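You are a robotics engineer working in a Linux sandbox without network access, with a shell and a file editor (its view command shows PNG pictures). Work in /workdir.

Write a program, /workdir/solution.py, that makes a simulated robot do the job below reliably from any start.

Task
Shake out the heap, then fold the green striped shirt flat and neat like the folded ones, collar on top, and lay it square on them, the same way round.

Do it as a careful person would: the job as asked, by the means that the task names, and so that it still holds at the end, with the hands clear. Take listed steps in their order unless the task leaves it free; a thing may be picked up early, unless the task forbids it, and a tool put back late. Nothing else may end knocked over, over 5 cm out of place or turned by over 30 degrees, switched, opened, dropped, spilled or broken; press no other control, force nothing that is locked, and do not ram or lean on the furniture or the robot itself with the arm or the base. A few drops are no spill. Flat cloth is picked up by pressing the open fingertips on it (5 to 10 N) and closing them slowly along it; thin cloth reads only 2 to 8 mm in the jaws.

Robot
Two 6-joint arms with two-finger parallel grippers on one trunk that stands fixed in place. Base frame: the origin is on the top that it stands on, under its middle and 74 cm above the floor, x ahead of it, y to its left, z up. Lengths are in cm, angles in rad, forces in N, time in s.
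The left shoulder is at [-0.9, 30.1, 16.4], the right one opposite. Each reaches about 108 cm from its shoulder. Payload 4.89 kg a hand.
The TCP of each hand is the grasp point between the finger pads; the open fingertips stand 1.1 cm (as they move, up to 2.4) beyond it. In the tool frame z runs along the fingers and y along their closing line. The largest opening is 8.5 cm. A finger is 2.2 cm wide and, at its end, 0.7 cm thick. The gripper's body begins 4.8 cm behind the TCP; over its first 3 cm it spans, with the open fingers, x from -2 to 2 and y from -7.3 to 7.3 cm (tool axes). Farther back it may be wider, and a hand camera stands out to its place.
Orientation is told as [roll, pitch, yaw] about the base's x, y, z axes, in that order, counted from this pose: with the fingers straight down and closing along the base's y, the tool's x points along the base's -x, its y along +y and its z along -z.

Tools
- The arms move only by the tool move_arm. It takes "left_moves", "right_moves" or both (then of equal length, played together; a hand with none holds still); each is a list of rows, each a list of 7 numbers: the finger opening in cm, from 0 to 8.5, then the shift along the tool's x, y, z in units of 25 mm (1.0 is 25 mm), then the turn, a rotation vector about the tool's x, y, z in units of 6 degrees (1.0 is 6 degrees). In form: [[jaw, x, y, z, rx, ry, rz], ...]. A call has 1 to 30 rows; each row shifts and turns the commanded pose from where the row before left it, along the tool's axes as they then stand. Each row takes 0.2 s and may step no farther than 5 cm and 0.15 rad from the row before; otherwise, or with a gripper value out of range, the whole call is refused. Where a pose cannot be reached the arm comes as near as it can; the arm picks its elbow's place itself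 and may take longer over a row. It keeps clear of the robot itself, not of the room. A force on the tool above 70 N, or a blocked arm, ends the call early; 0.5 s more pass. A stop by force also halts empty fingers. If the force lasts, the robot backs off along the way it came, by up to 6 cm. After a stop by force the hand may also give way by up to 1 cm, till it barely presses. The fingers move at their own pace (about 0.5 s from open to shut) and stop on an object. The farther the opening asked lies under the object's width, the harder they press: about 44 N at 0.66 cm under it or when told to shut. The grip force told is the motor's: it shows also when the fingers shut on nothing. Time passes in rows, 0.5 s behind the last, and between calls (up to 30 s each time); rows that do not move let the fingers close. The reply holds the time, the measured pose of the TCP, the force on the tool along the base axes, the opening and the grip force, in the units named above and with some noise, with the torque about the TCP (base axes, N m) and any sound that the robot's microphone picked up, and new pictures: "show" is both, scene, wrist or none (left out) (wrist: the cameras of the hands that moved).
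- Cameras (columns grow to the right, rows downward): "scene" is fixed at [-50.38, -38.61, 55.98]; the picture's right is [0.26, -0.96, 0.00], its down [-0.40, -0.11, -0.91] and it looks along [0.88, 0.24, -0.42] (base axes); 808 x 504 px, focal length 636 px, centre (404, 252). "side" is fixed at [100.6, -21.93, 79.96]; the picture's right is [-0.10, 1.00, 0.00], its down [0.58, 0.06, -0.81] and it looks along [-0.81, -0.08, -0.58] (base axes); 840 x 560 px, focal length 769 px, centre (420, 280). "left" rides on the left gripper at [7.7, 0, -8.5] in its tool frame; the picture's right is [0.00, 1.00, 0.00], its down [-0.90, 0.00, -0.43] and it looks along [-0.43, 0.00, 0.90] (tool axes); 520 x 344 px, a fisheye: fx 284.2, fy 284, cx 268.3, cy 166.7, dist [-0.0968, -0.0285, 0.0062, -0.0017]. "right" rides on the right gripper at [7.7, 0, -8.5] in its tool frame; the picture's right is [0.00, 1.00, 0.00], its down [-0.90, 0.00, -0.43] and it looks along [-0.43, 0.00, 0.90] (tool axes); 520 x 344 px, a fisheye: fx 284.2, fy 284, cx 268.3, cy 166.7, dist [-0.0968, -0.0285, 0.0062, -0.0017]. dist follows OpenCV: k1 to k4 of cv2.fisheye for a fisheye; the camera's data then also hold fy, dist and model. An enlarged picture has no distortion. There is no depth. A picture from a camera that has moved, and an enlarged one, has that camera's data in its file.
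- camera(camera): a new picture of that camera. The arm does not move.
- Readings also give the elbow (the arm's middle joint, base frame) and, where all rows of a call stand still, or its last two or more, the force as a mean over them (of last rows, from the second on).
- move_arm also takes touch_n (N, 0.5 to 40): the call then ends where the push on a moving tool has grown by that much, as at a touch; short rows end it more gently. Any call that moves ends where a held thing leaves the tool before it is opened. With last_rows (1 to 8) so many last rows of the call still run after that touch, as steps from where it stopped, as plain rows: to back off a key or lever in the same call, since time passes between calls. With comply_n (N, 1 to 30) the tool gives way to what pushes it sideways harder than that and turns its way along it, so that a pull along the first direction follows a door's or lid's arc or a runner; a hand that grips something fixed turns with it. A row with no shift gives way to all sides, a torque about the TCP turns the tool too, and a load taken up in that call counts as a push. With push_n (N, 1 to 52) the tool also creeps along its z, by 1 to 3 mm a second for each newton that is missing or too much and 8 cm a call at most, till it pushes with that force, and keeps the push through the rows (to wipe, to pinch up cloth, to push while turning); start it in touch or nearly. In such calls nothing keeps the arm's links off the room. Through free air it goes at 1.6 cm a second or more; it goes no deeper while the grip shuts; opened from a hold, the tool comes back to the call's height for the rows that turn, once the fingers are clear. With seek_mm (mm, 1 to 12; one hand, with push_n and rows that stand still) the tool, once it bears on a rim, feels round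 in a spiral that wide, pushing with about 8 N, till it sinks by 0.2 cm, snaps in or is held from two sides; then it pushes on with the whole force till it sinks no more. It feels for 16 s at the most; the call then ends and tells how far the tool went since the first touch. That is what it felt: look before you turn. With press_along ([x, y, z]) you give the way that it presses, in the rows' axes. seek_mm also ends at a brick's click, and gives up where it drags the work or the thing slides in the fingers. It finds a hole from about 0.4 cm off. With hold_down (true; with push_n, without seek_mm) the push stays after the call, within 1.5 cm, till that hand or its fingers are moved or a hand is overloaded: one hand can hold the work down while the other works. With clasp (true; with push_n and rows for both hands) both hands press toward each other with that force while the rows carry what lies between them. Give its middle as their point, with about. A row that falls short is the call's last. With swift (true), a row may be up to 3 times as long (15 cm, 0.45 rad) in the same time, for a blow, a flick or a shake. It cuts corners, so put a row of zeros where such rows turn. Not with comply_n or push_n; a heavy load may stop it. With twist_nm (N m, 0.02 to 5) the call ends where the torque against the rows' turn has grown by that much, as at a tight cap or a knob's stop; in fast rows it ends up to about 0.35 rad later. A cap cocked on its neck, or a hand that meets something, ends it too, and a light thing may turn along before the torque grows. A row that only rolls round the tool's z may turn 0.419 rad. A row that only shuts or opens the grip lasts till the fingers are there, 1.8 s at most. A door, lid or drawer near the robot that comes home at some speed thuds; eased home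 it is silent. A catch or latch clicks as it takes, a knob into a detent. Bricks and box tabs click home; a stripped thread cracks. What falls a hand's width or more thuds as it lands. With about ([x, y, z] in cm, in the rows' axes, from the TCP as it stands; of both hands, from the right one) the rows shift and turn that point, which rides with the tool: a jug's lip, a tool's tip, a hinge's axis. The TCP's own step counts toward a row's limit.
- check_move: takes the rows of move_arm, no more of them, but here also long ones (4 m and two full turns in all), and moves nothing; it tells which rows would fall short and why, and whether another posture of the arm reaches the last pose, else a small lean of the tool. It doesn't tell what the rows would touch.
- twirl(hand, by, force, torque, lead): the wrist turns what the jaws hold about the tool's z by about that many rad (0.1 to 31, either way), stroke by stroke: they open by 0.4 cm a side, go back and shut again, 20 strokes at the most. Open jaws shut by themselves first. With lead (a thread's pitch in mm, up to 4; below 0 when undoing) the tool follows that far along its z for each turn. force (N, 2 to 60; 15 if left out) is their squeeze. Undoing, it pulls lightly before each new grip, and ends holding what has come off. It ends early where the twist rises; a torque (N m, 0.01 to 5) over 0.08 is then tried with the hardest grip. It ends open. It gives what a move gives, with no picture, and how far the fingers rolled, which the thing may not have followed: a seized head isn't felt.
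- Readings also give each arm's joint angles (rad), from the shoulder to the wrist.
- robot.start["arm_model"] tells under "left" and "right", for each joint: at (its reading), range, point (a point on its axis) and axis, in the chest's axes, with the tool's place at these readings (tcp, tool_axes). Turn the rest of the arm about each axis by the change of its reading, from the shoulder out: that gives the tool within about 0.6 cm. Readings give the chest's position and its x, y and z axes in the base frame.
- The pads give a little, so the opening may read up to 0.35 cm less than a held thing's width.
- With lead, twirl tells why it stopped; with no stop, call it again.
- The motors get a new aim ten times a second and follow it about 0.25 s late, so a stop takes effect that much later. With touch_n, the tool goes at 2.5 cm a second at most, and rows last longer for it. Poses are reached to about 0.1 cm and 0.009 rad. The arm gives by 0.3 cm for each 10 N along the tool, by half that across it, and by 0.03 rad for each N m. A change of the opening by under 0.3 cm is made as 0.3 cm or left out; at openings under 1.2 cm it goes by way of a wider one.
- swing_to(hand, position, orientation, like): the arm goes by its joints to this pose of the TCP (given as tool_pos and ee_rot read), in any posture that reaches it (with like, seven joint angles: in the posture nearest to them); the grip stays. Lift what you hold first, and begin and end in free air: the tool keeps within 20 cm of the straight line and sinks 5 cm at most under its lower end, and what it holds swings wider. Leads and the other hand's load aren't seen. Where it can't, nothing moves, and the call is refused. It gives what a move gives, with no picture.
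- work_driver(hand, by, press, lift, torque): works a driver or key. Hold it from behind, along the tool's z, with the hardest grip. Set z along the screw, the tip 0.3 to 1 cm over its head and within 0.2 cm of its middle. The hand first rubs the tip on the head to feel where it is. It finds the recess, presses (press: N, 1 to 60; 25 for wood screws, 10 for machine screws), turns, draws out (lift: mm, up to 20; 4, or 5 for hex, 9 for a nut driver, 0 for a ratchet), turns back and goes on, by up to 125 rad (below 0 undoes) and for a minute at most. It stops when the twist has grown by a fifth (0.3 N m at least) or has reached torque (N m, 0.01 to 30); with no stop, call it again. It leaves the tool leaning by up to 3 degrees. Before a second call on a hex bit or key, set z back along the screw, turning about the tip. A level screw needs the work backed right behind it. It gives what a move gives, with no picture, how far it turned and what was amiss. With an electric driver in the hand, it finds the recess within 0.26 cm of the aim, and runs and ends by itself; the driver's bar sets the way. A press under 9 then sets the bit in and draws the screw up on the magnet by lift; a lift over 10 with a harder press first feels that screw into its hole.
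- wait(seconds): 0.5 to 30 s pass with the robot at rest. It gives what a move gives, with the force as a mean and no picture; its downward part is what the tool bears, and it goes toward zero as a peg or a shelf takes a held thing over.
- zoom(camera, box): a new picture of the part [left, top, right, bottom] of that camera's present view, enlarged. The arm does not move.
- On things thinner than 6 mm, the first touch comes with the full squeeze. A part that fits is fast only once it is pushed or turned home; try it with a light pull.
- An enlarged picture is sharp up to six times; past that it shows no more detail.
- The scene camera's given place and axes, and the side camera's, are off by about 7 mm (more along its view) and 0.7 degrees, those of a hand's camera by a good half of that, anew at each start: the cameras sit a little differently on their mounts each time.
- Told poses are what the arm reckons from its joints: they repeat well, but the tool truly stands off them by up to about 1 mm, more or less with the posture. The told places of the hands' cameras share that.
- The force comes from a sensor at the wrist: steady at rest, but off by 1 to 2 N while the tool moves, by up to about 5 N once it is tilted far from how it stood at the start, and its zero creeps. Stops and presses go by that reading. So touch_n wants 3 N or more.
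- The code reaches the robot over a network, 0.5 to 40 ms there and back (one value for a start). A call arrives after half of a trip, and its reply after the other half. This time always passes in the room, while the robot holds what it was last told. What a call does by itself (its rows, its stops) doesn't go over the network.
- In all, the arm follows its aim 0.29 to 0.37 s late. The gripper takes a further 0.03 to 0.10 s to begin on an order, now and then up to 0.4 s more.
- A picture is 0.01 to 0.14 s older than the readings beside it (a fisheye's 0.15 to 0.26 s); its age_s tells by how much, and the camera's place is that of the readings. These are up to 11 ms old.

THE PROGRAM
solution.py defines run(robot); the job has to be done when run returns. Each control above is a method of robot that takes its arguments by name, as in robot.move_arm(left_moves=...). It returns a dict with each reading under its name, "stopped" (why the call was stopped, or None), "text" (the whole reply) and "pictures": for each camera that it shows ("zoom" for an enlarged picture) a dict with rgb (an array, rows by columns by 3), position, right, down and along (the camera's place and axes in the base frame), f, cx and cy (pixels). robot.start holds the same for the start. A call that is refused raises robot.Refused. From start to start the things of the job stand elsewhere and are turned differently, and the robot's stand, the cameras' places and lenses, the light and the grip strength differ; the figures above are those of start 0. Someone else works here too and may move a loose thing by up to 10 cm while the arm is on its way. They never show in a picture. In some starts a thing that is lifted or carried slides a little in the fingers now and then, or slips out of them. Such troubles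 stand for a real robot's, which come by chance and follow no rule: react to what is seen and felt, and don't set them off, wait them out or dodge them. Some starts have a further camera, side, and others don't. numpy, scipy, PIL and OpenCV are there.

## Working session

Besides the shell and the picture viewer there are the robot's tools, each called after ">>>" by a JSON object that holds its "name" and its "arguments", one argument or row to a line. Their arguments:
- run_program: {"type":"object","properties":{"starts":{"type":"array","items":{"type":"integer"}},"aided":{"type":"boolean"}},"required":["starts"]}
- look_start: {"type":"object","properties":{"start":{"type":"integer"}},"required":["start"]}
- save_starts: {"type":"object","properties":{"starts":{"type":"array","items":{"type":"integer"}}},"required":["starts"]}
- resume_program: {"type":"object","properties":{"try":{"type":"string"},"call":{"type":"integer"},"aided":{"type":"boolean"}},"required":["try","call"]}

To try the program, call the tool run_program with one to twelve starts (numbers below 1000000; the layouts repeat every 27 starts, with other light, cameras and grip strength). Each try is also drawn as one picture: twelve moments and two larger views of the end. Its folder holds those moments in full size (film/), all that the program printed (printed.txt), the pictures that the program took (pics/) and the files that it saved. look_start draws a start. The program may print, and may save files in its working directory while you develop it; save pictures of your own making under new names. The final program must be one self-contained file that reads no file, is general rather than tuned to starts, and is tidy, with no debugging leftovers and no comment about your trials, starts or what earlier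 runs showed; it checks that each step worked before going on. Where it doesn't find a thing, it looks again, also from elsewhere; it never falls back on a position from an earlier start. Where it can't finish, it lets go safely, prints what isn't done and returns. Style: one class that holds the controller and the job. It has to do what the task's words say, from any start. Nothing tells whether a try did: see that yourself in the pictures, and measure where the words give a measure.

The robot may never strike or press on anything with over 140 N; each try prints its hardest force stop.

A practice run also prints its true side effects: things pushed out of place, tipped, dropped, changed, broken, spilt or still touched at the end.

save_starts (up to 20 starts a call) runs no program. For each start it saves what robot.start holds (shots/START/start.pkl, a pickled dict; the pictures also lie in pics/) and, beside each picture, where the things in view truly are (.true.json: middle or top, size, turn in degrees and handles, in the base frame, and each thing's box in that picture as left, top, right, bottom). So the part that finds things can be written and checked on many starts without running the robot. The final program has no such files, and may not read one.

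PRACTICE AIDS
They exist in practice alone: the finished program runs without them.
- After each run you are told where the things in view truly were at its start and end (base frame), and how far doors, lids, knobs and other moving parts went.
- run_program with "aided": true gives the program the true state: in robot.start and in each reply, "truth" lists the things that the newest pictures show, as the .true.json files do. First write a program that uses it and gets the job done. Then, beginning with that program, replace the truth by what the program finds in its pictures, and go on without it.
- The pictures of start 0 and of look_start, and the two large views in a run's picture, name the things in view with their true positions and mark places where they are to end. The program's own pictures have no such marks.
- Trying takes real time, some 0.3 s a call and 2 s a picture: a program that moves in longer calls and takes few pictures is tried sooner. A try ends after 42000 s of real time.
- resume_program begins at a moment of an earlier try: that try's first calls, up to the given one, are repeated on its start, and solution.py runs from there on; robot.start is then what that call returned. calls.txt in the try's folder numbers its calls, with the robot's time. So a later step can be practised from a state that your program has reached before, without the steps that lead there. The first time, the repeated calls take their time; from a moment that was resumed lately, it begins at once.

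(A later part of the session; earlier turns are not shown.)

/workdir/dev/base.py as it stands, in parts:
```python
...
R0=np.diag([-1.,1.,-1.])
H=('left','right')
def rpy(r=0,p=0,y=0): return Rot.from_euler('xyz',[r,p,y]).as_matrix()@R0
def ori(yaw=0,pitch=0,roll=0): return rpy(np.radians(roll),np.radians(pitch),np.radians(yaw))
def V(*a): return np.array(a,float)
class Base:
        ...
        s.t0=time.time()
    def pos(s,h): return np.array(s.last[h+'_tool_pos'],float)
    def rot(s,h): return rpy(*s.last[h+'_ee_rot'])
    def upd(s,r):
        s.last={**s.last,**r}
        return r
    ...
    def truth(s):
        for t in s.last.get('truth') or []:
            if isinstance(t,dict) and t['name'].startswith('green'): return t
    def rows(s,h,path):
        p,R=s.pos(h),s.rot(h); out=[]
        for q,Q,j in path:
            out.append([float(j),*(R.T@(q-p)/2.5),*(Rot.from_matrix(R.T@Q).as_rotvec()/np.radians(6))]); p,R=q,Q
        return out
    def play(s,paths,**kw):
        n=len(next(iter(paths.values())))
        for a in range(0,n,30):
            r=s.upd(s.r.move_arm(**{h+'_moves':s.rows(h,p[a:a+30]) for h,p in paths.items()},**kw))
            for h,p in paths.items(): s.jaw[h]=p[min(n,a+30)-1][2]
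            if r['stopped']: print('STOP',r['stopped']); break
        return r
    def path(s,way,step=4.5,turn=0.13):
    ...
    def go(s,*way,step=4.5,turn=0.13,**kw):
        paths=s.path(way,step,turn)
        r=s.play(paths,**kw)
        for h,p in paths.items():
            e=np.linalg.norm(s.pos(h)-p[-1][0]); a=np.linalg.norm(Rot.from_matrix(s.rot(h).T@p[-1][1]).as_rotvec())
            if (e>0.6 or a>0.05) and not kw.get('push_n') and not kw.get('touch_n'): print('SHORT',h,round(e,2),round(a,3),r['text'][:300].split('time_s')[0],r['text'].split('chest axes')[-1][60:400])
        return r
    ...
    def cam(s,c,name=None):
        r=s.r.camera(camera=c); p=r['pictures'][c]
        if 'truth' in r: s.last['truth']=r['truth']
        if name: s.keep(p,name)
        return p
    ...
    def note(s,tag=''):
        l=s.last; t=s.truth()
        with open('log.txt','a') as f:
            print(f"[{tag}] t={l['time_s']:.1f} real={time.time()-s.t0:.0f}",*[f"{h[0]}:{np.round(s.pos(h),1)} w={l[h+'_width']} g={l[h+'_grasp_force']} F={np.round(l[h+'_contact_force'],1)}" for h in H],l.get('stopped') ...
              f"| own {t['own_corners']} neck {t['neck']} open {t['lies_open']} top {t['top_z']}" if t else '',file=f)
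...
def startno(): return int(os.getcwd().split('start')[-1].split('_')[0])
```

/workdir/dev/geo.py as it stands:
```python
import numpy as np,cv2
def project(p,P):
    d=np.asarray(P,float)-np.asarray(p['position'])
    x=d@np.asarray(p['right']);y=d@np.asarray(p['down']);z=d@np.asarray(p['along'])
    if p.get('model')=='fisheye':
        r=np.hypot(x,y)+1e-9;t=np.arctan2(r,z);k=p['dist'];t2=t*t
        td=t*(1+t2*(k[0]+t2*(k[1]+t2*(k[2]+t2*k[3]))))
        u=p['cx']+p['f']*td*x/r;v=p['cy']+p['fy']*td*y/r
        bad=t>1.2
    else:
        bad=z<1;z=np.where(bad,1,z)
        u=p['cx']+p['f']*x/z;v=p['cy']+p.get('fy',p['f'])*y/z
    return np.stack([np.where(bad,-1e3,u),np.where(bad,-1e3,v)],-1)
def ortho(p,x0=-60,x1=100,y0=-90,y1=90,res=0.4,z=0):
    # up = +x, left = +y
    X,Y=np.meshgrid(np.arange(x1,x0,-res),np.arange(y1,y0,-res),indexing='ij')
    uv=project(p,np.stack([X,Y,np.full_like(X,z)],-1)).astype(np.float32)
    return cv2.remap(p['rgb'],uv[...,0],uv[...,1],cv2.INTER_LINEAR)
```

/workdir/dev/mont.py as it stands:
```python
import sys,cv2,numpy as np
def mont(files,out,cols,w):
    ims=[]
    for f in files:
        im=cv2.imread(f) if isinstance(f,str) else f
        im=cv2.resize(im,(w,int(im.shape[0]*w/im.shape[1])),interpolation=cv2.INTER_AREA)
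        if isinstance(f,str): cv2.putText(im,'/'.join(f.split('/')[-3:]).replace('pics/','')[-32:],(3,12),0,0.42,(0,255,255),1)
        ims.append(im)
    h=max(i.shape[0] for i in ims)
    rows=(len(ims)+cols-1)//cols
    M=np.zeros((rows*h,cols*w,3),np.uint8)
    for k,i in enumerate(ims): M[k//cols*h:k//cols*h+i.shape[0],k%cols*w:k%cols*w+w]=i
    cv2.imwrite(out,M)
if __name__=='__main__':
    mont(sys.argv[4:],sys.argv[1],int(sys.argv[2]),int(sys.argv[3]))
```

View /workdir/dev/m1.jpg

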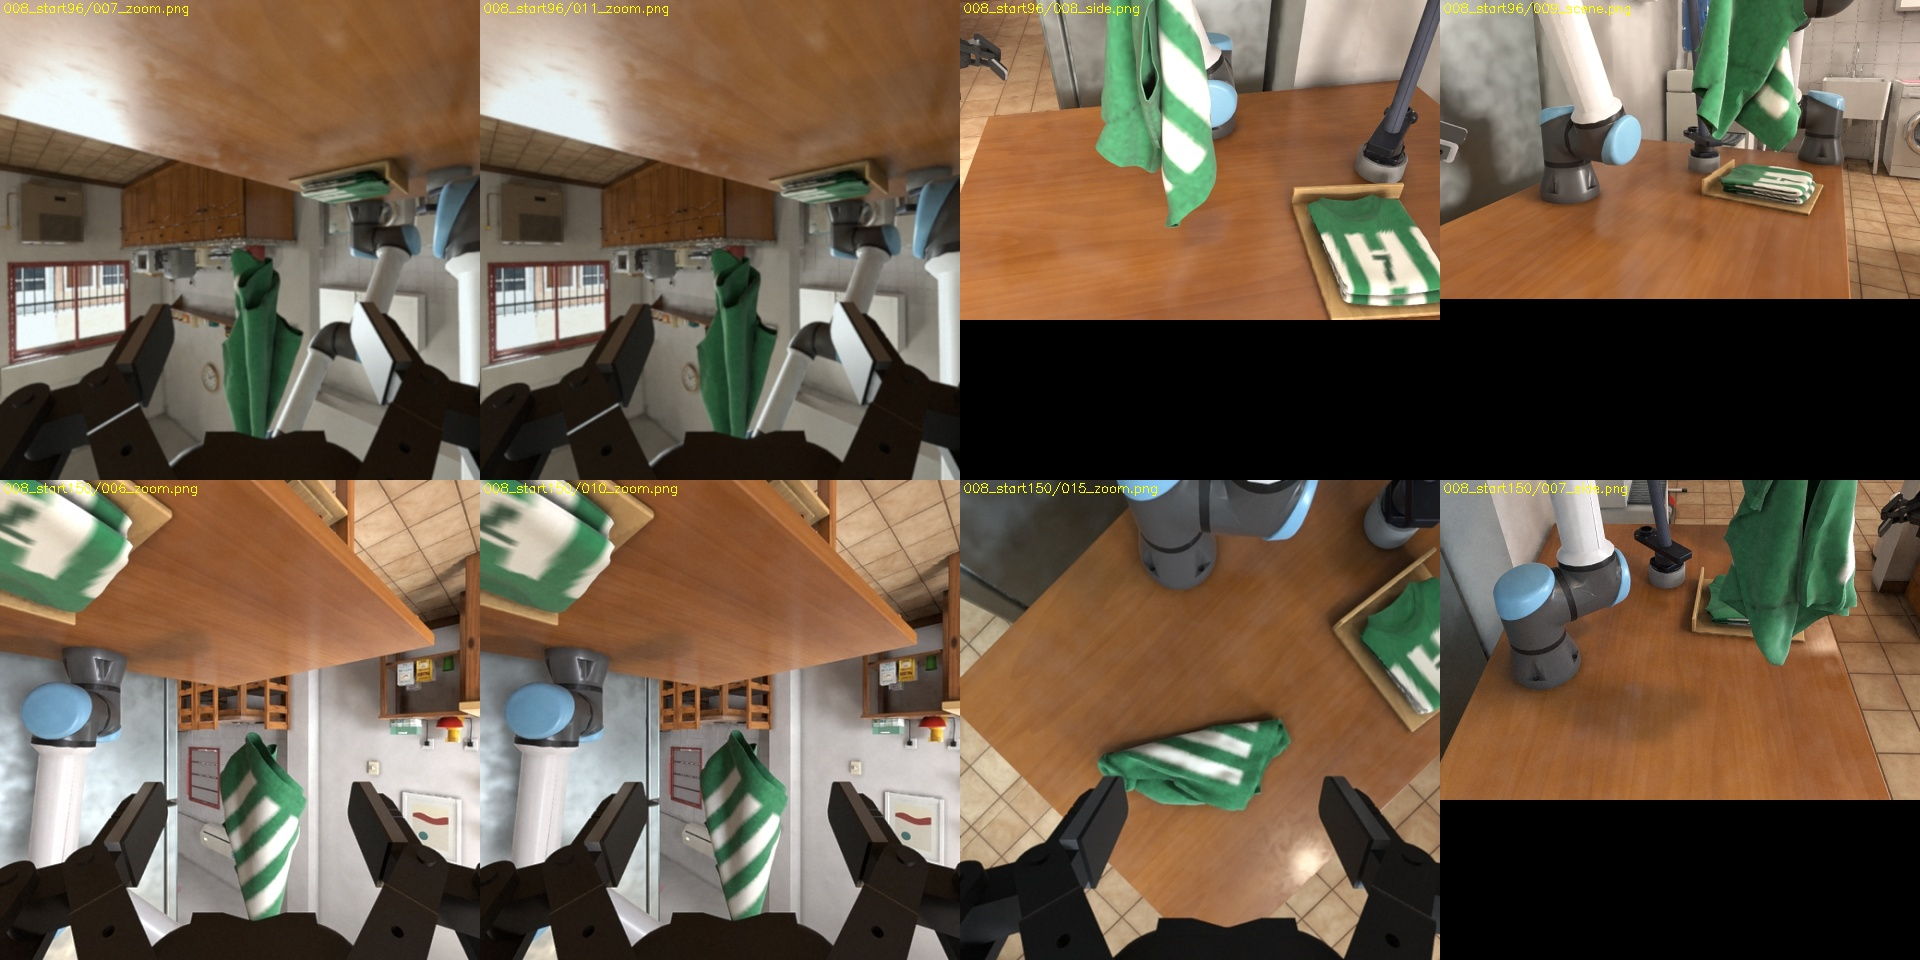

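```bash
cd /workdir; cat > dev/kin.py <<'E'
import numpy as np
LO=np.array([-2.967,-1.658,0.035,-1.152,-2.967,-3.054]); HI=np.array([2.967,1.955,2.862,4.765,2.967,3.054])
Z=np.array([0,0,1.])
def dot(a,b): return (a*b).sum(-1)
def ik(h,p,R):
    m=np.array([1,-1. if h=='left' else 1,1]); p=p*m; tx=R[...,0]*m; tz=R[...,2]*m
    p,tx,tz=np.broadcast_arrays(p,tx,tz)
    b=np.array([6,-42,16.39]); W3=p-24.2*tz; d=W3-b; r=np.hypot(d[...,0],d[...,1])
    q1=np.arctan2(d[...,1],d[...,0])-np.arcsin(np.clip(13.4/r,-1,1))
    f=np.stack([np.cos(q1),np.sin(q1),0*q1],-1); l=np.cross(Z,f)
    q5=np.arccos(np.clip(dot(tz,l),-1,1)); th=np.arctan2(-dot(tz,f),-tz[...,2])
    e=np.cos(th)[...,None]*f-np.sin(th)[...,None]*Z
    W2=W3-10*e; W1=W2-12.7*l; a=dot(W1-b,f); c=W1[...,2]-b[2]
    c3=(a*a+c*c-42.5**2-39.2**2)/(2*42.5*39.2); q3=np.arccos(np.clip(c3,-1,1))
    q2=np.arctan2(a,c)-np.arctan2(39.2*np.sin(q3),42.5+39.2*np.cos(q3))
    q6=np.arctan2(dot(tx,np.cross(e,tz)),-dot(tx,e))
    q=np.stack([q1,q2,q3,q2+q3-th,q5,q6],-1)
    E=b+42.5*(np.sin(q2)[...,None]*f+np.cos(q2)[...,None]*Z)
    ty=np.cross(tz,tx); b=b+0*p
    pts=dict(b=b,E=E,W1=W1,W2=W2,W3=W3,p=p,l=l,e=e,tx=tx,ty=ty,tz=tz,f=f)
    return q,(r>13.6)&(np.abs(c3)<1),{k:v*m for k,v in pts.items()}
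def segdist(a0,a1,b0,b1):
    u=a1-a0;v=b1-b0;w=a0-b0
    A=dot(u,u)+1e-9;B=dot(u,v);C=dot(v,v)+1e-9;D=dot(u,w);E=dot(v,w)
    s=np.clip((B*E-C*D)/(A*C-B*B+1e-9),0,1); t=np.clip((B*s+E)/C,0,1); s=np.clip((B*t-D)/A,0,1)
    return np.linalg.norm(w+s[...,None]*u-t[...,None]*v,axis=-1)
E
python3 - <<'E'
import sys;sys.path.insert(0,'dev')
from kin import *;from base import rpy
print(ik('right',np.array([45,-39.93,35.05]),rpy(0.007,-1.052,1.564))[0].round(3))
print(ik('left',np.array([29.96, 21.98, 44.94]),rpy(0.003,0.435,0))[0].round(3))
E
cat > solution.py <<'E'
import sys; sys.path.insert(0,'/workdir/dev')
from base import *
from kin import *
def run(robot):
    s=Base(robot); v=startno(); rng=np.random.default_rng(v); out=[]
    w=[3,3,3,0,8.5,3][v%6]
    s.go({'left':(V(45,35,35),ori(0),w),'right':(V(45,-35,35),ori(0),w)})
    def ro(big):
        return ori(rng.uniform(-150,150)).dot(np.eye(3)) if not big else Rot.from_rotvec([*rng.normal(0,.45,2),0]).as_matrix()@ori(rng.uniform(-150,150))
    t0=time.time()
    while time.time()-t0<150:
        kind=rng.integers(3); big=rng.random()<.4
        if kind<2:
            c=V(rng.uniform(15,60),rng.uniform(-35,35),rng.uniform(3,8)); a=rng.uniform(-1.7,1.7); d=V(-np.sin(a),np.cos(a),0)
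            R={h:ro(big) for h in H}; dz=V(0,0,rng.uniform(0,25)*(rng.random()<.25)); dh=H[rng.integers(2)]
            P={h:[(c+k*d*18+dz*(h==dh),R[h],w),(c+k*d*1+dz*(h==dh),R[h],w)] for h,k in zip(H,(1,-1))}
        else:
            h=H[rng.integers(2)]; sg=1 if h=='left' else -1; R=ro(big); a=rng.uniform(-1.8,1.8); z=rng.uniform(3,30) if rng.random()<.4 else 3
            tgt=[V(6,42*sg,z),V(0,0,z),V(6,-42*sg,z)][rng.integers(3)]; d=V(np.cos(a),np.sin(a),0)
            P={h:[(tgt+42*d,R,w),(tgt+5*d,R,w)]}
        ok=True
        for h,p in P.items():
            q,o,_=ik(h,p[0][0],p[0][1]); ok&=bool(o and (q>LO+.05).all() and (q<HI-.05).all())
        if not ok: continue
        try: txt=robot.check_move(**{h+'_moves':s.rows(h,p) for h,p in P.items()})['text']
        except robot.Refused as e: txt='REF '+str(e)
        out.append((P,txt))
    pickle.dump(out,open('cm.pkl','wb')); print(len(out))
E
```

```text
[-0.766 -0.097  1.767  0.788  0.896 -2.663]
[ 0.187 -0.208  1.439  0.802  1.495  0.17 ]
```

>>> {"name": "run_program", "arguments": {
  "starts": [15,16,1,14,25,12]
}}

```text
start 15: the program ran to its end; ended at 10 s after 237 calls; force stops 0; side effects: none; picture: runs/009_start15/film.png
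truly, at the start (base frame, cm): green striped shirt middle [58.0, -27.9, 3.2], its own corners (two of the hem, then the upper outer ends) [[64.6, -23.5, 0.1], [58.7, -27.8, 0.1], [48.7, -21.8, 0.1], [66.6, -31.8, 0.1]], the middle of its top edge [49.6, -30.2, 0.5], 20% lying open; folded striped shirt middle [25.0, 5.3, 3.9], turned 130.0 degrees
truly, at the end (base frame, cm): green striped shirt middle [58.0, -27.9, 3.2], its own corners (two of the hem, then the upper outer ends) [[64.6, -23.5, 0.1], [58.7, -27.8, 0.1], [48.7, -21.8, 0.1], [66.6, -31.8, 0.1]], the middle of its top edge [49.6, -30.2, 0.5], 20% lying open
236

start 16: the program ran to its end; ended at 4 s after 282 calls; force stops 0; side effects: none; picture: runs/009_start16/film.png
truly, at the start (base frame, cm): green striped shirt middle [51.1, -28.1, 3.2], its own corners (two of the hem, then the upper outer ends) [[57.2, -22.9, 0.1], [51.8, -27.9, 0.1], [41.2, -23.1, 0.1], [60.1, -30.9, 0.1]], the middle of its top edge [43.0, -31.3, 0.5], 21% lying open; folded striped shirt middle [21.6, 8.5, 3.9], turned 135.0 degrees; folded striped shirt middle [21.5, 9.4, 1.8], turned 132.0 degrees; shirt board middle [21.1, 8.8, 2.3], turned 134.0 degrees
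truly, at the end (base frame, cm): green striped shirt middle [51.1, -28.1, 3.2], its own corners (two of the hem, then the upper outer ends) [[57.2, -22.9, 0.1], [51.8, -27.9, 0.1], [41.2, -23.1, 0.1], [60.1, -30.9, 0.1]], the middle of its top edge [43.0, -31.3, 0.5], 21% lying open
281

start 1: the program ran to its end; ended at 3 s after 297 calls; force stops 0; side effects: none; picture: runs/009_start1/film.png
truly, at the start (base frame, cm): green striped shirt middle [38.2, -15.6, 3.2], its own corners (two of the hem, then the upper outer ends) [[43.4, -9.5, 0.1], [38.9, -15.3, 0.1], [27.6, -12.3, 0.1], [47.6, -16.9, 0.1]], the middle of its top edge [30.8, -20.1, 0.5], 21% lying open
truly, at the end (base frame, cm): green striped shirt middle [38.2, -15.6, 3.2], its own corners (two of the hem, then the upper outer ends) [[43.4, -9.5, 0.1], [38.9, -15.3, 0.1], [27.6, -12.3, 0.1], [47.6, -16.9, 0.1]], the middle of its top edge [30.8, -20.1, 0.5], 21% lying open
296

start 14: the program ran to its end; ended at 10 s after 229 calls; force stops 0; side effects: none; picture: runs/009_start14/film.png
truly, at the start (base frame, cm): green striped shirt middle [41.6, -13.4, 3.2], its own corners (two of the hem, then the upper outer ends) [[48.9, -10.2, 0.1], [42.4, -13.5, 0.1], [33.5, -5.8, 0.1], [49.5, -18.7, 0.1]], the middle of its top edge [33.0, -14.2, 0.5], 21% lying open
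truly, at the end (base frame, cm): green striped shirt middle [41.6, -13.4, 3.2], its own corners (two of the hem, then the upper outer ends) [[48.9, -10.2, 0.1], [42.4, -13.5, 0.1], [33.5, -5.8, 0.1], [49.5, -18.7, 0.1]], the middle of its top edge [33.0, -14.2, 0.5], 21% lying open
228

start 25: the program ran to its end; ended at 9 s after 250 calls; force stops 0; side effects: none; picture: runs/009_start25/film.png
truly, at the start (base frame, cm): green striped shirt middle [50.8, -14.7, 3.2], its own corners (two of the hem, then the upper outer ends) [[56.3, -9.1, 0.1], [51.5, -14.5, 0.1], [40.4, -10.7, 0.1], [60.0, -16.8, 0.1]], the middle of its top edge [43.0, -18.7, 0.5], 21% lying open; folded striped shirt middle [16.6, 13.6, 3.9], turned 140.0 degrees
truly, at the end (base frame, cm): green striped shirt middle [50.8, -14.7, 3.2], its own corners (two of the hem, then the upper outer ends) [[56.3, -9.1, 0.1], [51.5, -14.5, 0.1], [40.4, -10.7, 0.1], [60.0, -16.8, 0.1]], the middle of its top edge [43.0, -18.7, 0.5], 21% lying open
249

start 12: the program ran to its end; ended at 5 s after 298 calls; force stops 0; side effects: none; picture: runs/009_start12/film.png
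truly, at the start (base frame, cm): green striped shirt middle [22.0, -23.2, 3.2], its own corners (two of the hem, then the upper outer ends) [[29.8, -21.6, 0.1], [22.6, -23.4, 0.1], [15.7, -14.0, 0.1], [28.5, -30.0, 0.1]], the middle of its top edge [13.3, -22.1, 0.5], 21% lying open; folded striped shirt middle [19.4, 18.8, 3.9], turned 89.0 degrees; folded striped shirt middle [19.9, 19.4, 1.8], turned 86.0 degrees; shirt board middle [19.2, 19.3, 2.3], turned 87.0 degrees
truly, at the end (base frame, cm): green striped shirt middle [22.0, -23.2, 3.2], its own corners (two of the hem, then the upper outer ends) [[29.8, -21.6, 0.1], [22.6, -23.4, 0.1], [15.7, -14.0, 0.1], [28.5, -30.0, 0.1]], the middle of its top edge [13.3, -22.1, 0.5], 21% lying open; folded striped shirt middle [19.4, 18.8, 3.9], turned 89.0 degrees; folded striped shirt middle [19.9, 19.4, 1.8], turned 86.0 degrees
297
```

```bash
cd /workdir; python3 - <<'E'
import pickle,glob,re,collections
C=collections.Counter()
for f in glob.glob('runs/009*/cm.pkl'):
    o=pickle.load(open(f,'rb'))
    for P,t in o:
        for m in re.findall(r'row \d: ([^;]*);',t): C[m]+=1
for P,t in o[:5]: print(t)
print(C.most_common(30))
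E
```

```text
left hand would fall short: row 2 (row 2: the arm would meet the robot's body; short by 19.8 cm and 0.0 rad; no clear posture reaches the last pose from here)
left hand would fall short: row 2 (row 2: the arm would meet the other arm; short by 1.2 cm and 0.0 rad; another posture of the arm reaches the last pose)
right hand would fall short: row 2 (row 2: the arm would meet the other arm; short by 1.2 cm and 0.0 rad; another posture of the arm reaches the last pose)
right hand would fall short: row 2 (row 2: the arm would meet the other arm; short by 26.0 cm and 0.0 rad; no clear posture reaches the last pose from here)
left hand would fall short: row 2 (row 2: the arm would meet the other arm; short by 2.3 cm and 0.0 rad; another posture of the arm reaches the last pose)
right hand would fall short: row 2 (row 2: the arm would meet the other arm; short by 2.3 cm and 0.0 rad; another posture of the arm reaches the last pose)
left hand would fall short: row 2 (row 2: the arm would meet the other arm; short by 2.3 cm and 0.0 rad; another posture of the arm reaches the last pose)
right hand would fall short: row 2 (row 2: the arm would meet the other arm; short by 2.3 cm and 0.0 rad; another posture of the arm reaches the last pose)
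[('the arm would meet the other arm', 1673), ("the arm would meet the robot's body", 446), ('joint 6 at its end (1 is at the shoulder)', 110), ("the arm can't take that pose from this posture", 6), ('joint 3 at its end (1 is at the shoulder)', 2)]
```

```bash
cd /workdir; python3 - <<'E'
import pickle,glob,re,sys,numpy as np
sys.path.insert(0,'dev')
from kin import *
n=0
for f in sorted(glob.glob('runs/009*/cm.pkl'))[:2]:
    for P,t in pickle.load(open(f,'rb')):
        if len(P)==2 and 'row 1' not in t and all(P[h][0][1][2,2]<-.999 for h in P) and abs(P['left'][0][0][2]-P['right'][0][0][2])<.1:
            sh=re.findall(r'short by ([\d.]+)',t); d=P['left'][0][0]-P['right'][0][0]; d/=np.linalg.norm(d)
            n+=1
            if n<40: print(sh,[int(np.degrees(np.arctan2(P[h][0][1][:,0]@np.cross(Z,d),k*P[h][0][1][:,0]@d))) for h,k in (('left',-1),('right',1))],int(np.degrees(np.arctan2(-d[0],d[1]))),P['left'][1][0][:2].round(),end=' | ')
E
```

```text
['2.3', '2.3'] [88, 164] 1 [ 42. -16.] | ['2.3', '2.3'] [173, -17] -2 [46.  1.] | ['2.3', '2.2'] [132, -146] -19 [ 39. -24.] | ['3.3', '3.2'] [19, 50] -67 [ 42. -24.] | ['2.3', '2.3'] [115, 146] 0 [39. -3.] | ['7.6', '7.6'] [93, -86] 79 [ 37. -19.] | ['8.2', '7.4'] [-106, 73] 83 [53. -8.] | ['3.6', '3.2'] [-158, 84] 62 [32.  0.] | ['4.0', '3.2'] [-124, 27] 61 [38. -3.] | ['2.3', '2.3'] [179, 122] -24 [ 37. -13.] | ['3.3', '3.3'] [30, 48] -75 [ 52. -11.] | [] [76, -55] -78 [54. -3.] | ['2.3', '2.3'] [-175, -16] 20 [55.  3.] | ['4.1', '3.2'] [67, 74] -51 [38. 13.] | ['5.4', '5.4'] [54, -100] -94 [43. -7.] | ['2.3', '2.3'] [-90, 91] -35 [49. -2.] | ['2.3', '2.3'] [-141, -52] 61 [39. 17.] | ['4.1', '3.2'] [56, 141] -71 [40. -9.] | ['2.3', '2.3'] [-138, 159] 51 [56. 22.] | ['2.3', '2.3'] [-64, 156] -6 [56. 35.] | ['4.1', '3.2']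 [151, 175] 51 [48. -8.] | ['2.3', '2.3'] [110, -1] -18 [58. -6.] | ['3.3', '3.2'] [136, 145] 66 [34. 11.] | ['7.6', '7.3'] [98, 76] 62 [ 38. -24.] | ['3.3', '4.3'] [19, 75] -66 [51. -5.] | ['4.2', '3.1'] [129, -24] 63 [ 23. -11.] | ['2.3', '2.3'] [124, -86] -43 [24. -0.] | ['2.3', '2.3'] [-31, 30] -31 [29. 17.] | ['3.3', '3.2'] [51, 43] -52 [ 55. -10.] | ['3.3', '3.3'] [153, 92] -55 [52. 13.] | ['3.3', '3.3'] [79, -150] -37 [55. 27.] | ['6.0', '5.3'] [43, 75] -46 [39. 29.] | ['2.3', '2.3'] [-72, 54] -47 [ 56. -17.] | ['3.4', '3.3'] [155, -33] 93 [29. 15.] | ['3.3', '3.3'] [48, -33] 39 [ 39. -23.] | ['2.3', '2.3'] [79, 49] -22 [52. 11.] | ['2.3', '2.3'] [-28, 105] -26 [60.  8.] | ['2.3', '2.2'] [85, 16] -11 [ 33. -28.] | ['7.6', '7.6'] [132, 117] -87 [60.  8.] | 
```

```bash
cd /workdir; cat >> dev/kin.py <<'E'
def caps(P):
    l,e,tz,p,tx,ty=P['l'],P['e'],P['tz'],P['p'],P['tx'],P['ty']; b=P['b']; E=P['E']; W1=P['W1'];W2=P['W2'];W3=P['W3']
    return dict(base=(b-14*Z,b+1*Z,6.5),sh=(b,b+14.5*l,6),up=(b+13.8*l,E+13.8*l,5.2),el=(E+14.5*l,E+1*l,5.8),fore=(E+.7*l,W1+.7*l,4.2),
      w1=(W1-1.5*l,W2,4.2),w2=(W2-1.5*e,W3,4.2),w3=(W3-1.5*tz,p-11*tz,4.2),cam=(p-9*tz+7*tx,p-10*tz-5*tx,2.5),fing=(p-5.5*tz-3.5*ty,p-5.5*tz+3.5*ty,2),tip=(p-5*tz,p+1*tz,1.7))
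def gaps(A,B,ka=None,kb=None):
    return {(a,b):segdist(A[a][0],A[a][1],B[b][0],B[b][1])-A[a][2]-B[b][2] for a in ka or A for b in kb or B}
E
python3 - <<'E'
import pickle,glob,re,sys,numpy as np
sys.path.insert(0,'dev')
from kin import *;from base import ori,V
g=gaps(caps(ik('left',V(50.4,-22.6,19),ori(-29))[2]),caps(ik('right',V(64.3,-30.8,16),ori(-29))[2]))
print(sorted((round(float(v),1),k) for k,v in g.items())[:4])
ARM=['base','sh','up','el','fore','w1','w2','w3']
pole={'pole':(V(0,0,0),V(0,0,12),5),'pole2':(V(0,0,10),V(-10,0,70),2)}
ok=[];bad=[]
for f in sorted(glob.glob('runs/009*/cm.pkl')):
    for P,t in pickle.load(open(f,'rb')):
        if len(P)==2:
            g=gaps(*[caps(ik(h,*P[h][0][:2])[2]) for h in P],ARM,ARM); m=min((round(float(v),1),k) for k,v in g.items())
            r=re.findall(r'row 1: ([^;]*); short by ([\d.]+)',t)
            if not r: ok.append(m)
            elif 'other' in r[0][0]: bad.append((m,r[0][1]))
print(len(ok),sorted(ok)[:15]); print(len(bad),sorted(bad)[-25:])
rows=[]
for f in sorted(glob.glob('runs/009*/cm.pkl')):
    for P,t in pickle.load(open(f,'rb')):
        if len(P)==2 and 'row 1' not in t and 'joint' not in t:
            g=gaps(*[caps(ik(h,*P[h][1][:2])[2]) for h in P],ARM,ARM); m=min((round(float(v),1),k) for k,v in g.items())
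            sh=[float(x) for x in re.findall(r'short by ([\d.]+)',t)]
            rows.append((m[0],sum(sh)/2,m[1]))
rows.sort(reverse=True); print([(a,round(b,1),'-'.join(c)) for a,b,c in rows[:330:6]])
E
```

```text
[(-0.3, ('w3', 'w2')), (0.3, ('w2', 'w2')), (0.3, ('w3', 'w1')), (0.8, ('cam', 'cam'))]
832 [(-0.5, ('w2', 'up')), (0.2, ('w3', 'up')), (0.5, ('w3', 'w2')), (0.7, ('up', 'w3')), (1.5, ('up', 'w2')), (1.6, ('w1', 'up')), (1.8, ('w3', 'up')), (1.9, ('w3', 'up')), (2.0, ('w3', 'w2')), (2.1, ('w2', 'w3')), (2.1, ('w3', 'el')), (2.4, ('up', 'w2')), (2.6, ('up', 'w1')), (2.6, ('w2', 'w3')), (2.9, ('up', 'w2'))]
80 [((0.5, ('sh', 'w3')), '0.3'), ((0.5, ('w3', 'up')), '1.9'), ((0.6, ('w3', 'sh')), '4.3'), ((0.7, ('sh', 'w3')), '3.2'), ((0.7, ('up', 'w3')), '3.7'), ((0.7, ('w3', 'up')), '6.9'), ((0.9, ('w3', 'up')), '2.6'), ((1.2, ('sh', 'w3')), '3.3'), ((1.2, ('up', 'w3')), '0.6'), ((1.4, ('w2', 'w3')), '3.3'), ((1.5, ('w1', 'w2')), '13.4'), ((1.6, ('up', 'w2')), '3.3'), ((1.6, ('w3', 'w2')), '9.3'), ((2.0, ('w1', 'w2')), '10.7'), ((2.0, ('w3', 'sh')), '5.9'), ((2.3, ('sh', 'w3')), '1.4'), ((2.6, ('w3', 'sh')), '1.5'), ((2.9, ('up', 'w3')), '3.7'), ((3.2, ('up', 'w3')), '1.0'), ((3.8, ('up', 'w3')), '1.9'), ((4.5, ('w3', 'sh')), '1.5'), ((4.8, ('up', 'w2')), '2.4'), ((4.8, ('w3', 'w2')), '5.4'), ((5.4, ('sh', 'w3')), '2.2'), ((13.1, ('w3', 'up')), '2.6')]
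[(22.0, 0.0, 'w3-w3'), (11.5, 0.0, 'w3-w3'), (9.6, 0.0, 'w3-w3'), (8.0, 0.0, 'w3-w3'), (6.6, 9.7, 'w3-w3'), (6.0, 0.0, 'w3-w3'), (5.2, 0.0, 'w3-w3'), (4.5, 0.0, 'w3-w3'), (4.0, 0.0, 'w3-w3'), (3.7, 0.0, 'w3-w3'), (2.8, 0.0, 'w3-w3'), (2.4, 0.0, 'w3-w3'), (1.8, 15.8, 'w3-w3'), (1.7, 0.0, 'w3-w3'), (1.5, 0.0, 'w1-w1'), (1.3, 0.2, 'w1-w2'), (1.0, 6.5, 'w3-w3'), (1.0, 0.0, 'w3-w3'), (0.7, 0.0, 'w3-w3'), (0.3, 5.8, 'w3-w3'), (0.0, 6.7, 'w3-w3'), (-0.2, 15.0, 'w3-w3'), (-0.5, 0.0, 'w3-w3'), (-0.8, 1.2, 'w3-w3'), (-1.0, 1.4, 'w1-w2'), (-1.2, 5.4, 'w3-w3'), (-1.4, 0.0, 'w3-w3'), (-1.5, 0.0, 'w3-w3'), (-1.6, 0.0, 'w3-w3'), (-1.7, 0.0, 'w3-w1'), (-1.9, 0.0, 'w3-w3'), (-2.1, 1.4, 'w3-w2'), (-2.3, 5.8, 'w3-w2'), (-2.5, 0.0, 'w3-w3'), (-2.8, 3.4, 'w3-w3'), (-3.0, 0.0, 'w3-w3'), (-3.4, 15.4, 'fore-w2'), (-3.4, 0.0, 'w3-w3'), (-3.9, 2.5, 'w3-w3'), (-4.0, 5.4, 'w3-w1'), (-4.2, 1.1, 'w3-w3'), (-4.3, 1.2, 'w3-w3'), (-4.7, 6.5, 'w2-w2'), (-4.8, 3.4, 'w3-w3'), (-5.3, 7.6, 'w3-w1'), (-5.5, 3.4, 'w3-w3'), (-5.7, 2.5, 'w3-w3'), (-5.8, 3.3, 'w3-w3'), (-6.0, 7.6, 'w3-w3'), (-6.2, 2.3, 'w3-w3'), (-6.4, 8.5, 'w3-w2'), (-6.4, 4.1, 'w2-w3'), (-6.4, 3.6, 'w3-w3'), (-6.4, 3.3, 'w3-w2'), (-6.4, 3.3, 'w3-w2')]
```

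```bash
cd /workdir; python3 - <<'E'
import pickle,glob,re,sys,numpy as np
sys.path.insert(0,'dev')
from kin import *;from base import ori,V
ARM=['base','sh','up','el','fore','w1','w2','w3']
pole={'pole':(V(0,0,0),V(0,0,12),5),'pole2':(V(0,0,10),V(-10,0,70),2)}
res={}
for f in sorted(glob.glob('runs/009*/cm.pkl')):
    for P,t in pickle.load(open(f,'rb')):
        if len(P)==1 and 'row 1' not in t and 'joint' not in t:
            h=list(P)[0]; p0,R,_=P[h][0]; p1=P[h][1][0]
            sh=[float(x) for x in re.findall(r'short by ([\d.]+)',t)]+[0]
            p=p1+(p0-p1)/37*sh[0]
            C=caps(ik(h,p,R)[2]); o='left' if h=='right' else 'right'
            O=caps(ik(o,V(45,35 if o=='left' else -35,35),ori(0))[2])
            g={**gaps(C,pole,ARM[2:]+['cam','fing','tip']),**gaps(C,C,['w1','w2','w3','cam','fing','tip'],['base','sh','up']),**{(a,'o'+b):v for (a,b),v in gaps(C,O,ARM+['cam','fing','tip'],ARM).items()}}
            m=min((round(float(v),1),k) for k,v in g.items())
            res.setdefault(('ok' if not sh[0] else 'body' if 'body' in t else 'other',m[1]),[]).append((m[0]))
for k,v in sorted(res.items()):
    if len(v)>1: print(k,len(v),np.percentile(v,[0,25,50,75,100]).round(1))
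E
python3 - <<'E'
import sys,pickle;sys.path.insert(0,'/workdir/dev')
from geo import *
from mont import mont
ims=[]
for i,c in [(9,'scene'),(13,'scene'),(0,'scene'),(20,'scene')]:
    p=pickle.load(open(f'/workdir/shots/{i}/start.pkl','rb'))['pictures'][c]; im=p['rgb'][...,::-1].copy()
    for P in [(0,0,0),(0,0,10),(0,0,20),(0,0,40),(-10,0,40),(-10,0,10),(10,0,10),(-20,0,40),(10,0,40)]:
        u=project(p,P); cv2.circle(im,tuple(int(x) for x in u),3,(0,0,255),-1); cv2.putText(im,f'{P[0]},{P[2]}',tuple(int(x) for x in u),0,.45,(0,255,255),1)
    ims.append(im)
mont(ims,'/workdir/dev/m1.jpg',2,600)
E
```

```text
('body', ('cam', 'pole')) 24 [-4.7 -3.8 -3.5 -2.9 -0.3]
('body', ('cam', 'pole2')) 5 [-1.9 -1.8 -1.6 -1.2 -1. ]
('body', ('cam', 'sh')) 23 [1.2 2.  2.5 2.8 4.3]
('body', ('el', 'pole2')) 10 [-1.1  0.4  1.6  3.2  4.1]
('body', ('fing', 'pole')) 30 [-3.7 -1.1 -0.9 -0.4  1.9]
('body', ('fing', 'sh')) 14 [2.4 3.3 3.6 4.1 5.1]
('body', ('tip', 'base')) 7 [2.3 2.7 3.4 3.8 4.1]
('body', ('tip', 'pole')) 4 [-1.8 -1.4  0.1  1.5  1.5]
('body', ('tip', 'sh')) 17 [2.2 2.8 3.5 4.2 5.7]
('body', ('w2', 'pole2')) 2 [-1.4 -1.3 -1.3 -1.2 -1.2]
('body', ('w2', 'sh')) 3 [3.4 3.5 3.6 3.6 3.7]
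('body', ('w2', 'up')) 109 [2.7 3.3 3.3 3.4 4.4]
('ok', ('cam', 'pole2')) 4 [-1.4 -0.6  0.1  0.8  1.6]
('ok', ('fing', 'pole2')) 9 [0.1 0.2 1.  1.5 3.2]
('ok', ('tip', 'pole')) 4 [-2.3 -1.8 -1.3 -0.8 -0.4]
('other', ('cam', 'osh')) 33 [0.1 1.7 2.4 3.2 3.7]
('other', ('cam', 'oup')) 3 [0.5 0.9 1.3 1.9 2.5]
('other', ('fing', 'osh')) 10 [1.6 2.8 3.  3.5 4.1]
('other', ('fing', 'oup')) 6 [0.6 1.4 2.9 3.3 4.5]
('other', ('tip', 'sh')) 2 [4.2 4.3 4.4 4.6 4.7]
('other', ('w1', 'oup')) 4 [2.2 2.2 2.4 2.6 3.1]
('other', ('w2', 'osh')) 2 [1.4 1.4 1.5 1.6 1.6]
('other', ('w2', 'oup')) 3 [-0.4  0.9  2.2  2.6  3. ]
('other', ('w2', 'pole2')) 2 [0.3 0.8 1.2 1.6 2.1]
('other', ('w3', 'osh')) 13 [1.3 2.  2.6 3.1 4.1]
('other', ('w3', 'oup')) 2 [1.4 1.4 1.4 1.5 1.5]
```

View /workdir/dev/m1.jpg

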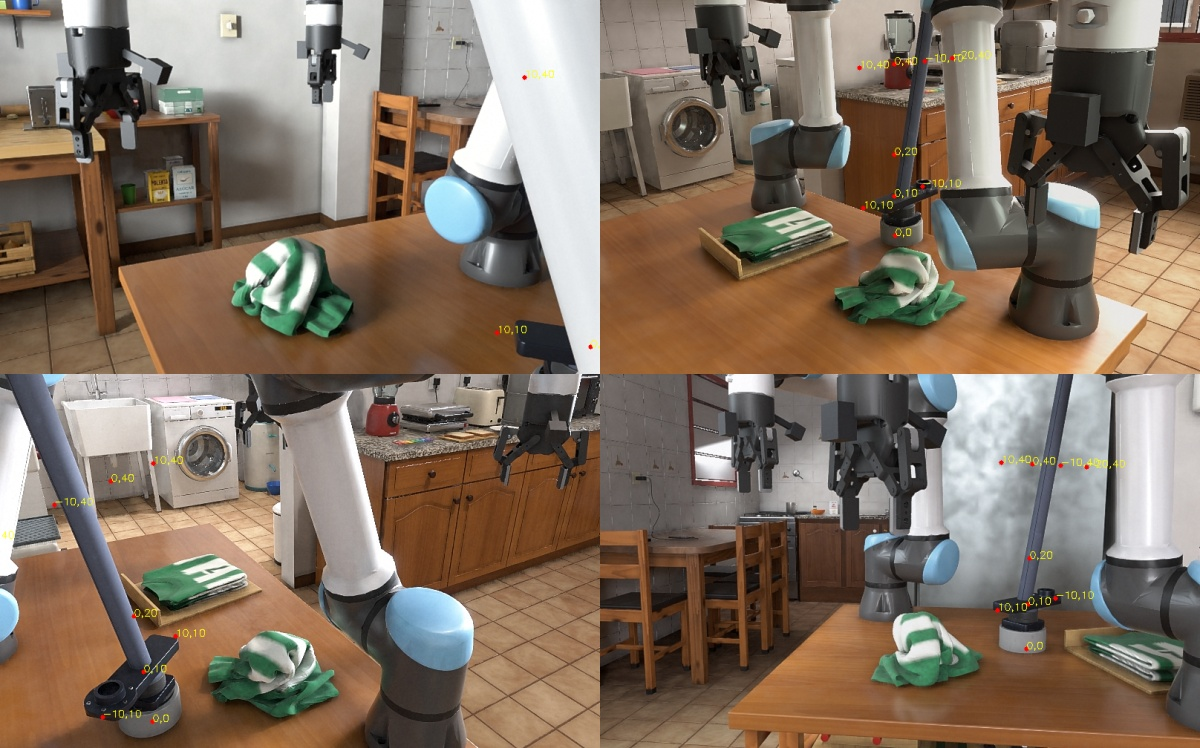

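```bash
cd /workdir; python3 - <<'E'
s=open('dev/kin.py').read()
s=s[:s.index('def caps')]+'''
def caps(P):
    l,e,tz,p,tx,ty=P['l'],P['e'],P['tz'],P['p'],P['tx'],P['ty']; b=P['b']; E=P['E']; W1=P['W1'];W2=P['W2'];W3=P['W3']
    return dict(base=(b-14*Z,b+1*Z,9.5),sh=(b,b+14.5*l,9),up=(b+13.8*l,E+13.8*l,8),el=(E+14.5*l,E+1*l,8),fore=(E+.7*l,W1+.7*l,5),
      w1=(W1-1.5*l,W2,4.7),w2=(W2-1.5*e,W3,4.7),w3=(W3-1.5*tz,p-11*tz,4.5),cam=(p-9*tz+7*tx,p-10*tz-5*tx,2.7),fing=(p-5.5*tz-3.5*ty,p-5.5*tz+3.5*ty,2.3),tip=(p-5*tz,p+1*tz,1.9))
def gaps(A,B,ka=None,kb=None):
    return {(a,b):segdist(A[a][0],A[a][1],B[b][0],B[b][1])-A[a][2]-B[b][2] for a in ka or A for b in kb or B}
A=lambda *a:np.array(a,float)
POLE={'foot':(A(0,0,0),A(0,0,4),5),'plate':(A(-9,0,10),A(8,0,10),3),'mast':(A(0,0,10),A(-16,0,80),3)}
def audit(pl,Rl,pr,Rr):
    out={};C={}
    for h,p,R in(('left',pl,Rl),('right',pr,Rr)):
        q,ok,P=ik(h,p,R);C[h]=c=caps(P)
        out[(h,'reach')]=np.where(ok,9,-9); out[(h,'joint')]=50*np.minimum(q-LO,HI-q).min(-1)
        out.update({(h,)+k:v for k,v in {**gaps(c,POLE,['el','fore','w1','w2','w3','cam','fing','tip']),**gaps(c,c,['w2','w3','cam','fing','tip'],['base','sh','up'])}.items()})
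    out.update(gaps(C['left'],C['right']))
    return out
'''
open('dev/kin.py','w').write(s)
s=open('dev/base.py').read()
s=s.replace("            if r['stopped']: print('STOP',r['stopped']); break\n","            if r['stopped']: print('STOP',r['stopped'][:80]); break\n            if any(np.linalg.norm(s.pos(h)-p[min(n,a+30)-1][0])>2 for h,p in paths.items()): break\n")
s=s.replace("print('SHORT',h,round(e,2),round(a,3),r['text'][:300].split('time_s')[0],r['text'].split('chest axes')[-1][60:400])","print('SHORT',h,round(e,2),round(a,3),[k[:90] for k in r['text'].split('\\n') if 'short' in k or 'would' in k])")
open('dev/base.py','w').write(s)
E
cat > dev/mock.py <<'E'
import sys,os,pickle,runpy,json,shutil; sys.path.insert(0,'/workdir/dev')
import numpy as np
from base import rpy,R0,Rot,H
from kin import audit
class Mock:
    class Refused(Exception): pass
    def __init__(s,start): s.start=start; s.st=dict(start); s.n=0
    def reply(s,**k): return {**s.st,'stopped':None,'text':'','pictures':s.start['pictures'],**k}
    def move_arm(s,left_moves=None,right_moves=None,swift=False,**kw):
        s.n+=1; T={}; n=len(left_moves or right_moves); assert n<=30
        for h,rows in zip(H,(left_moves,right_moves)):
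            p=np.array(s.st[h+'_tool_pos'],float);R=rpy(*s.st[h+'_ee_rot']);P=[];Q=[]
            for r in rows or [[s.st[h+'_width'],0,0,0,0,0,0]]*n:
                r=np.array(r,float);k=3 if swift else 1
                assert np.linalg.norm(r[1:4])*2.5<=5*k and np.linalg.norm(r[4:])*np.radians(6)<=(.15*k if r[4] or r[5] or r[1:4].any() else .419) and 0<=r[0]<=8.53,r
                p=p+R@r[1:4]*2.5;R=R@Rot.from_rotvec(r[4:]*np.radians(6)).as_matrix();P.append(p);Q.append(R)
            T[h]=(np.array(P),np.array(Q)); s.st[h+'_tool_pos']=p.tolist(); s.st[h+'_ee_rot']=Rot.from_matrix(R@R0).as_euler('xyz').tolist(); s.st[h+'_width']=float(r[0])
        g=audit(*T['left'],*T['right']); k=min(g,key=lambda k:g[k].min())
        if g[k].min()<0.3: print('   call',s.n,'row',g[k].argmin()+1,'of',n,k,g[k].min().round(1))
        s.st['time_s']+=.2*n+.5
        return s.reply()
    def camera(s,camera): return s.reply()
    def zoom(s,camera,box): return s.reply(pictures={'zoom':s.start['pictures']['scene']})
    def wait(s,seconds): s.st['time_s']+=seconds; return s.reply()
    def check_move(s,**k): return s.reply(text='every row is in reach')
if __name__=='__main__':
    for n in map(int,sys.argv[1:]):
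        st=pickle.load(open(f'/workdir/shots/{n%27}/start.pkl','rb')); st['truth']=json.load(open(f'/workdir/shots/{n%27}/pics/000_scene.true.json'))['things']
        d=f'/tmp/mock_start{n}'; os.makedirs(d,exist_ok=True); os.chdir(d)
        m=Mock(st); print('start',n); runpy.run_path('/workdir/solution.py')['run'](m); print('   time',round(m.st['time_s'],1))
E
cat > dev/log.py <<'E'
import sys,re,glob
for d in sorted(glob.glob('/workdir/runs/'+sys.argv[1]+'*')):
    print(d.split('/')[-1])
    try: L=open(d+'/log.txt').read().split('\n')
    except: continue
    for l in L:
        if len(sys.argv)>2 and not re.search(sys.argv[2],l): continue
        if len(sys.argv)<4: l=l.split('|')[0]
        print('  ',re.sub(r'\[ ','[',re.sub(' +',' ',l)).replace(', ',',').replace('. ',' ').replace('.]',']'))
E
cat > solution.py <<'E'
import sys; sys.path.insert(0,'/workdir/dev')
from base import *
tip=lambda w:2.4-5.715*(1-np.cos(np.arcsin((w/2-0.52)/5.715)))
def run(robot):
    s=Base(robot); v=startno()//27; t=s.truth(); c=V(*t['centre'][:2]); s1,s2=[V(*p[:2]) for p in t['own_corners'][2:]]
    u=lambda a:a/np.linalg.norm(a)
    G={'left':s1+2.0*u(c-s1),'right':s2+2.0*u(c-s2)}
    d=s2-s1; a=np.degrees(np.arctan2(d[1],d[0]))
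    Y=-36; w0=[4,4,4,3,3,5][v]
    def pics(): s.cam('side'); s.cam('scene')
    def Rs(a,t=15): return {'left':ori(a,-t),'right':ori(a+180,-t) if v%2 else ori(a,t)}
    R=Rs(a); P=lambda h,z,w=w0:V(*G[h],z+0.28)-R[h][:,2]*tip(w)
    s.go({h:(P(h,16),R[h],w0) for h in H},{h:(P(h,3),) for h in H},{**{h:(P(h,1.0),) for h in H},'n':2}); s.note('near')
    def both(rows,**k):
        s.upd(robot.move_arm(left_moves=rows,right_moves=rows,**k)); s.jaw={h:rows[-1][0] for h in H}
    still=lambda w:[w,0,0,0,0,0,0]
    if v==0: both([still(w0)]*5+[still(w) for w in (3,2,1,0)],push_n=7)
    elif v==3: both([still(w0)]*5+[still(0)],push_n=7)
    else:
        both([still(w0)]*5,push_n=7); s.note('pressed')
        if v==1: both([[w,0,0,.1*(-1)**k-.02,0,0,0] for k,w in enumerate([3.3,2.6,1.9,1.2,0,0])])
        if v==2: both([[0,.12*(-1)**k,0,-.02,0,0,0] for k in range(4)])
        if v==4: both([[w,.12*(-1)**k,0,-.01,0,0,0] for k,w in enumerate([2.2,1.4,0,0])])
        if v==5: both([[0,0,0,-.12,0,0,0]])
    s.note('shut')
    R2=Rs(-90,10)
    def B(x,z,w,**k): return {'left':(V(x,Y+w,z),R2['left']),'right':(V(x,Y-w,z),R2['right']),**k}
    s.go({h:(s.pos(h)+V(0,0,12),) for h in H},B(52,48,16.5)); s.note('up'); pics()
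    for w in (18.5,20,21.5):
        s.go(B(52,48,w)); s.note('w')
        if abs(s.last['left_contact_force'][1]-s.last['right_contact_force'][1])>5: break
    w-=1; pics()
    if v in (1,2,3):
        s.go(B(52,38,w),B(52,48,w),B(52,38,w),B(52,48,w),B(52,48,w,n=2),step=14,swift=True); s.note('shaken'); pics()
    if v in (0,1): s.go(B(72,40,w),B(70,32,w),B(44,8,w),B(35,4,w),step=4)
    elif v==2: s.go(B(36,48,w,step=4),B(64,46,w,step=14),B(56,22,w,step=14),B(42,8,w,step=12),B(35,4,w,step=4),swift=True,step=14)
    elif v==3: s.go(B(36,40,w),B(38,30,w),B(60,7,w),B(70,4,w),step=4)
    elif v==4: s.go(B(36,40,w,step=4),B(66,34,w,step=14),B(40,6,w,step=14),B(35,4,w,step=4),swift=True,step=14)
    else: s.go(B(72,44,w),B(35,16,w),B(35,4,w),step=4)
    s.note('laid')
    s.go({h:(s.pos(h)+V(0,0,.5),None,3) for h in H},{h:(s.pos(h)+V(0,0,2),None,3) for h in H},{h:(s.pos(h)+V(0,0,15),) for h in H},{'left':(V(40,15,40),),'right':(V(60,Y,48),ori(0,25),8.5)})
    s.zoom('right',[100,0,420,320],'top'); s.note('top')
E
python3 dev/mock.py 15 42 69 96 123 150
```

```text
start 15
   call 3 row 13 of 13 ('left', 'reach') -9
   call 7 row 2 of 21 ('left', 'reach') -9
   time 19.4
start 42
   call 4 row 13 of 13 ('left', 'reach') -9
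   call 9 row 2 of 21 ('left', 'reach') -9
   time 24.6
start 69
   call 4 row 13 of 13 ('left', 'reach') -9
   call 9 row 7 of 14 ('left', 'reach') -9
   time 20.2
start 96
   call 3 row 13 of 13 ('left', 'reach') -9
   time 22.7
start 123
   call 4 row 13 of 13 ('left', 'reach') -9
   time 18.3
start 150
   call 4 row 13 of 13 ('left', 'reach') -9
   call 8 row 2 of 21 ('left', 'reach') -9
   time 21.9
```

```bash
cd /workdir; python3 - <<'E'
s=open('solution.py').read()
s=s.replace("R2=Rs(-90,10)","R2=Rs(-90,10); R2['left']=ori(-90,-35)").replace("Y=-36","Y=-33").replace("B(72,40,w),B(70,32,w)","B(68,40,w),B(68,32,w)").replace("B(72,44,w)","B(66,42,w)")
open('solution.py','w').write(s)
E
python3 dev/mock.py 15 42 69 96 123 150
```

```text
start 15
   time 18.8
start 42
   time 24.0
start 69
   time 20.0
start 96
   time 22.5
start 123
   time 18.1
start 150
   time 21.1
```

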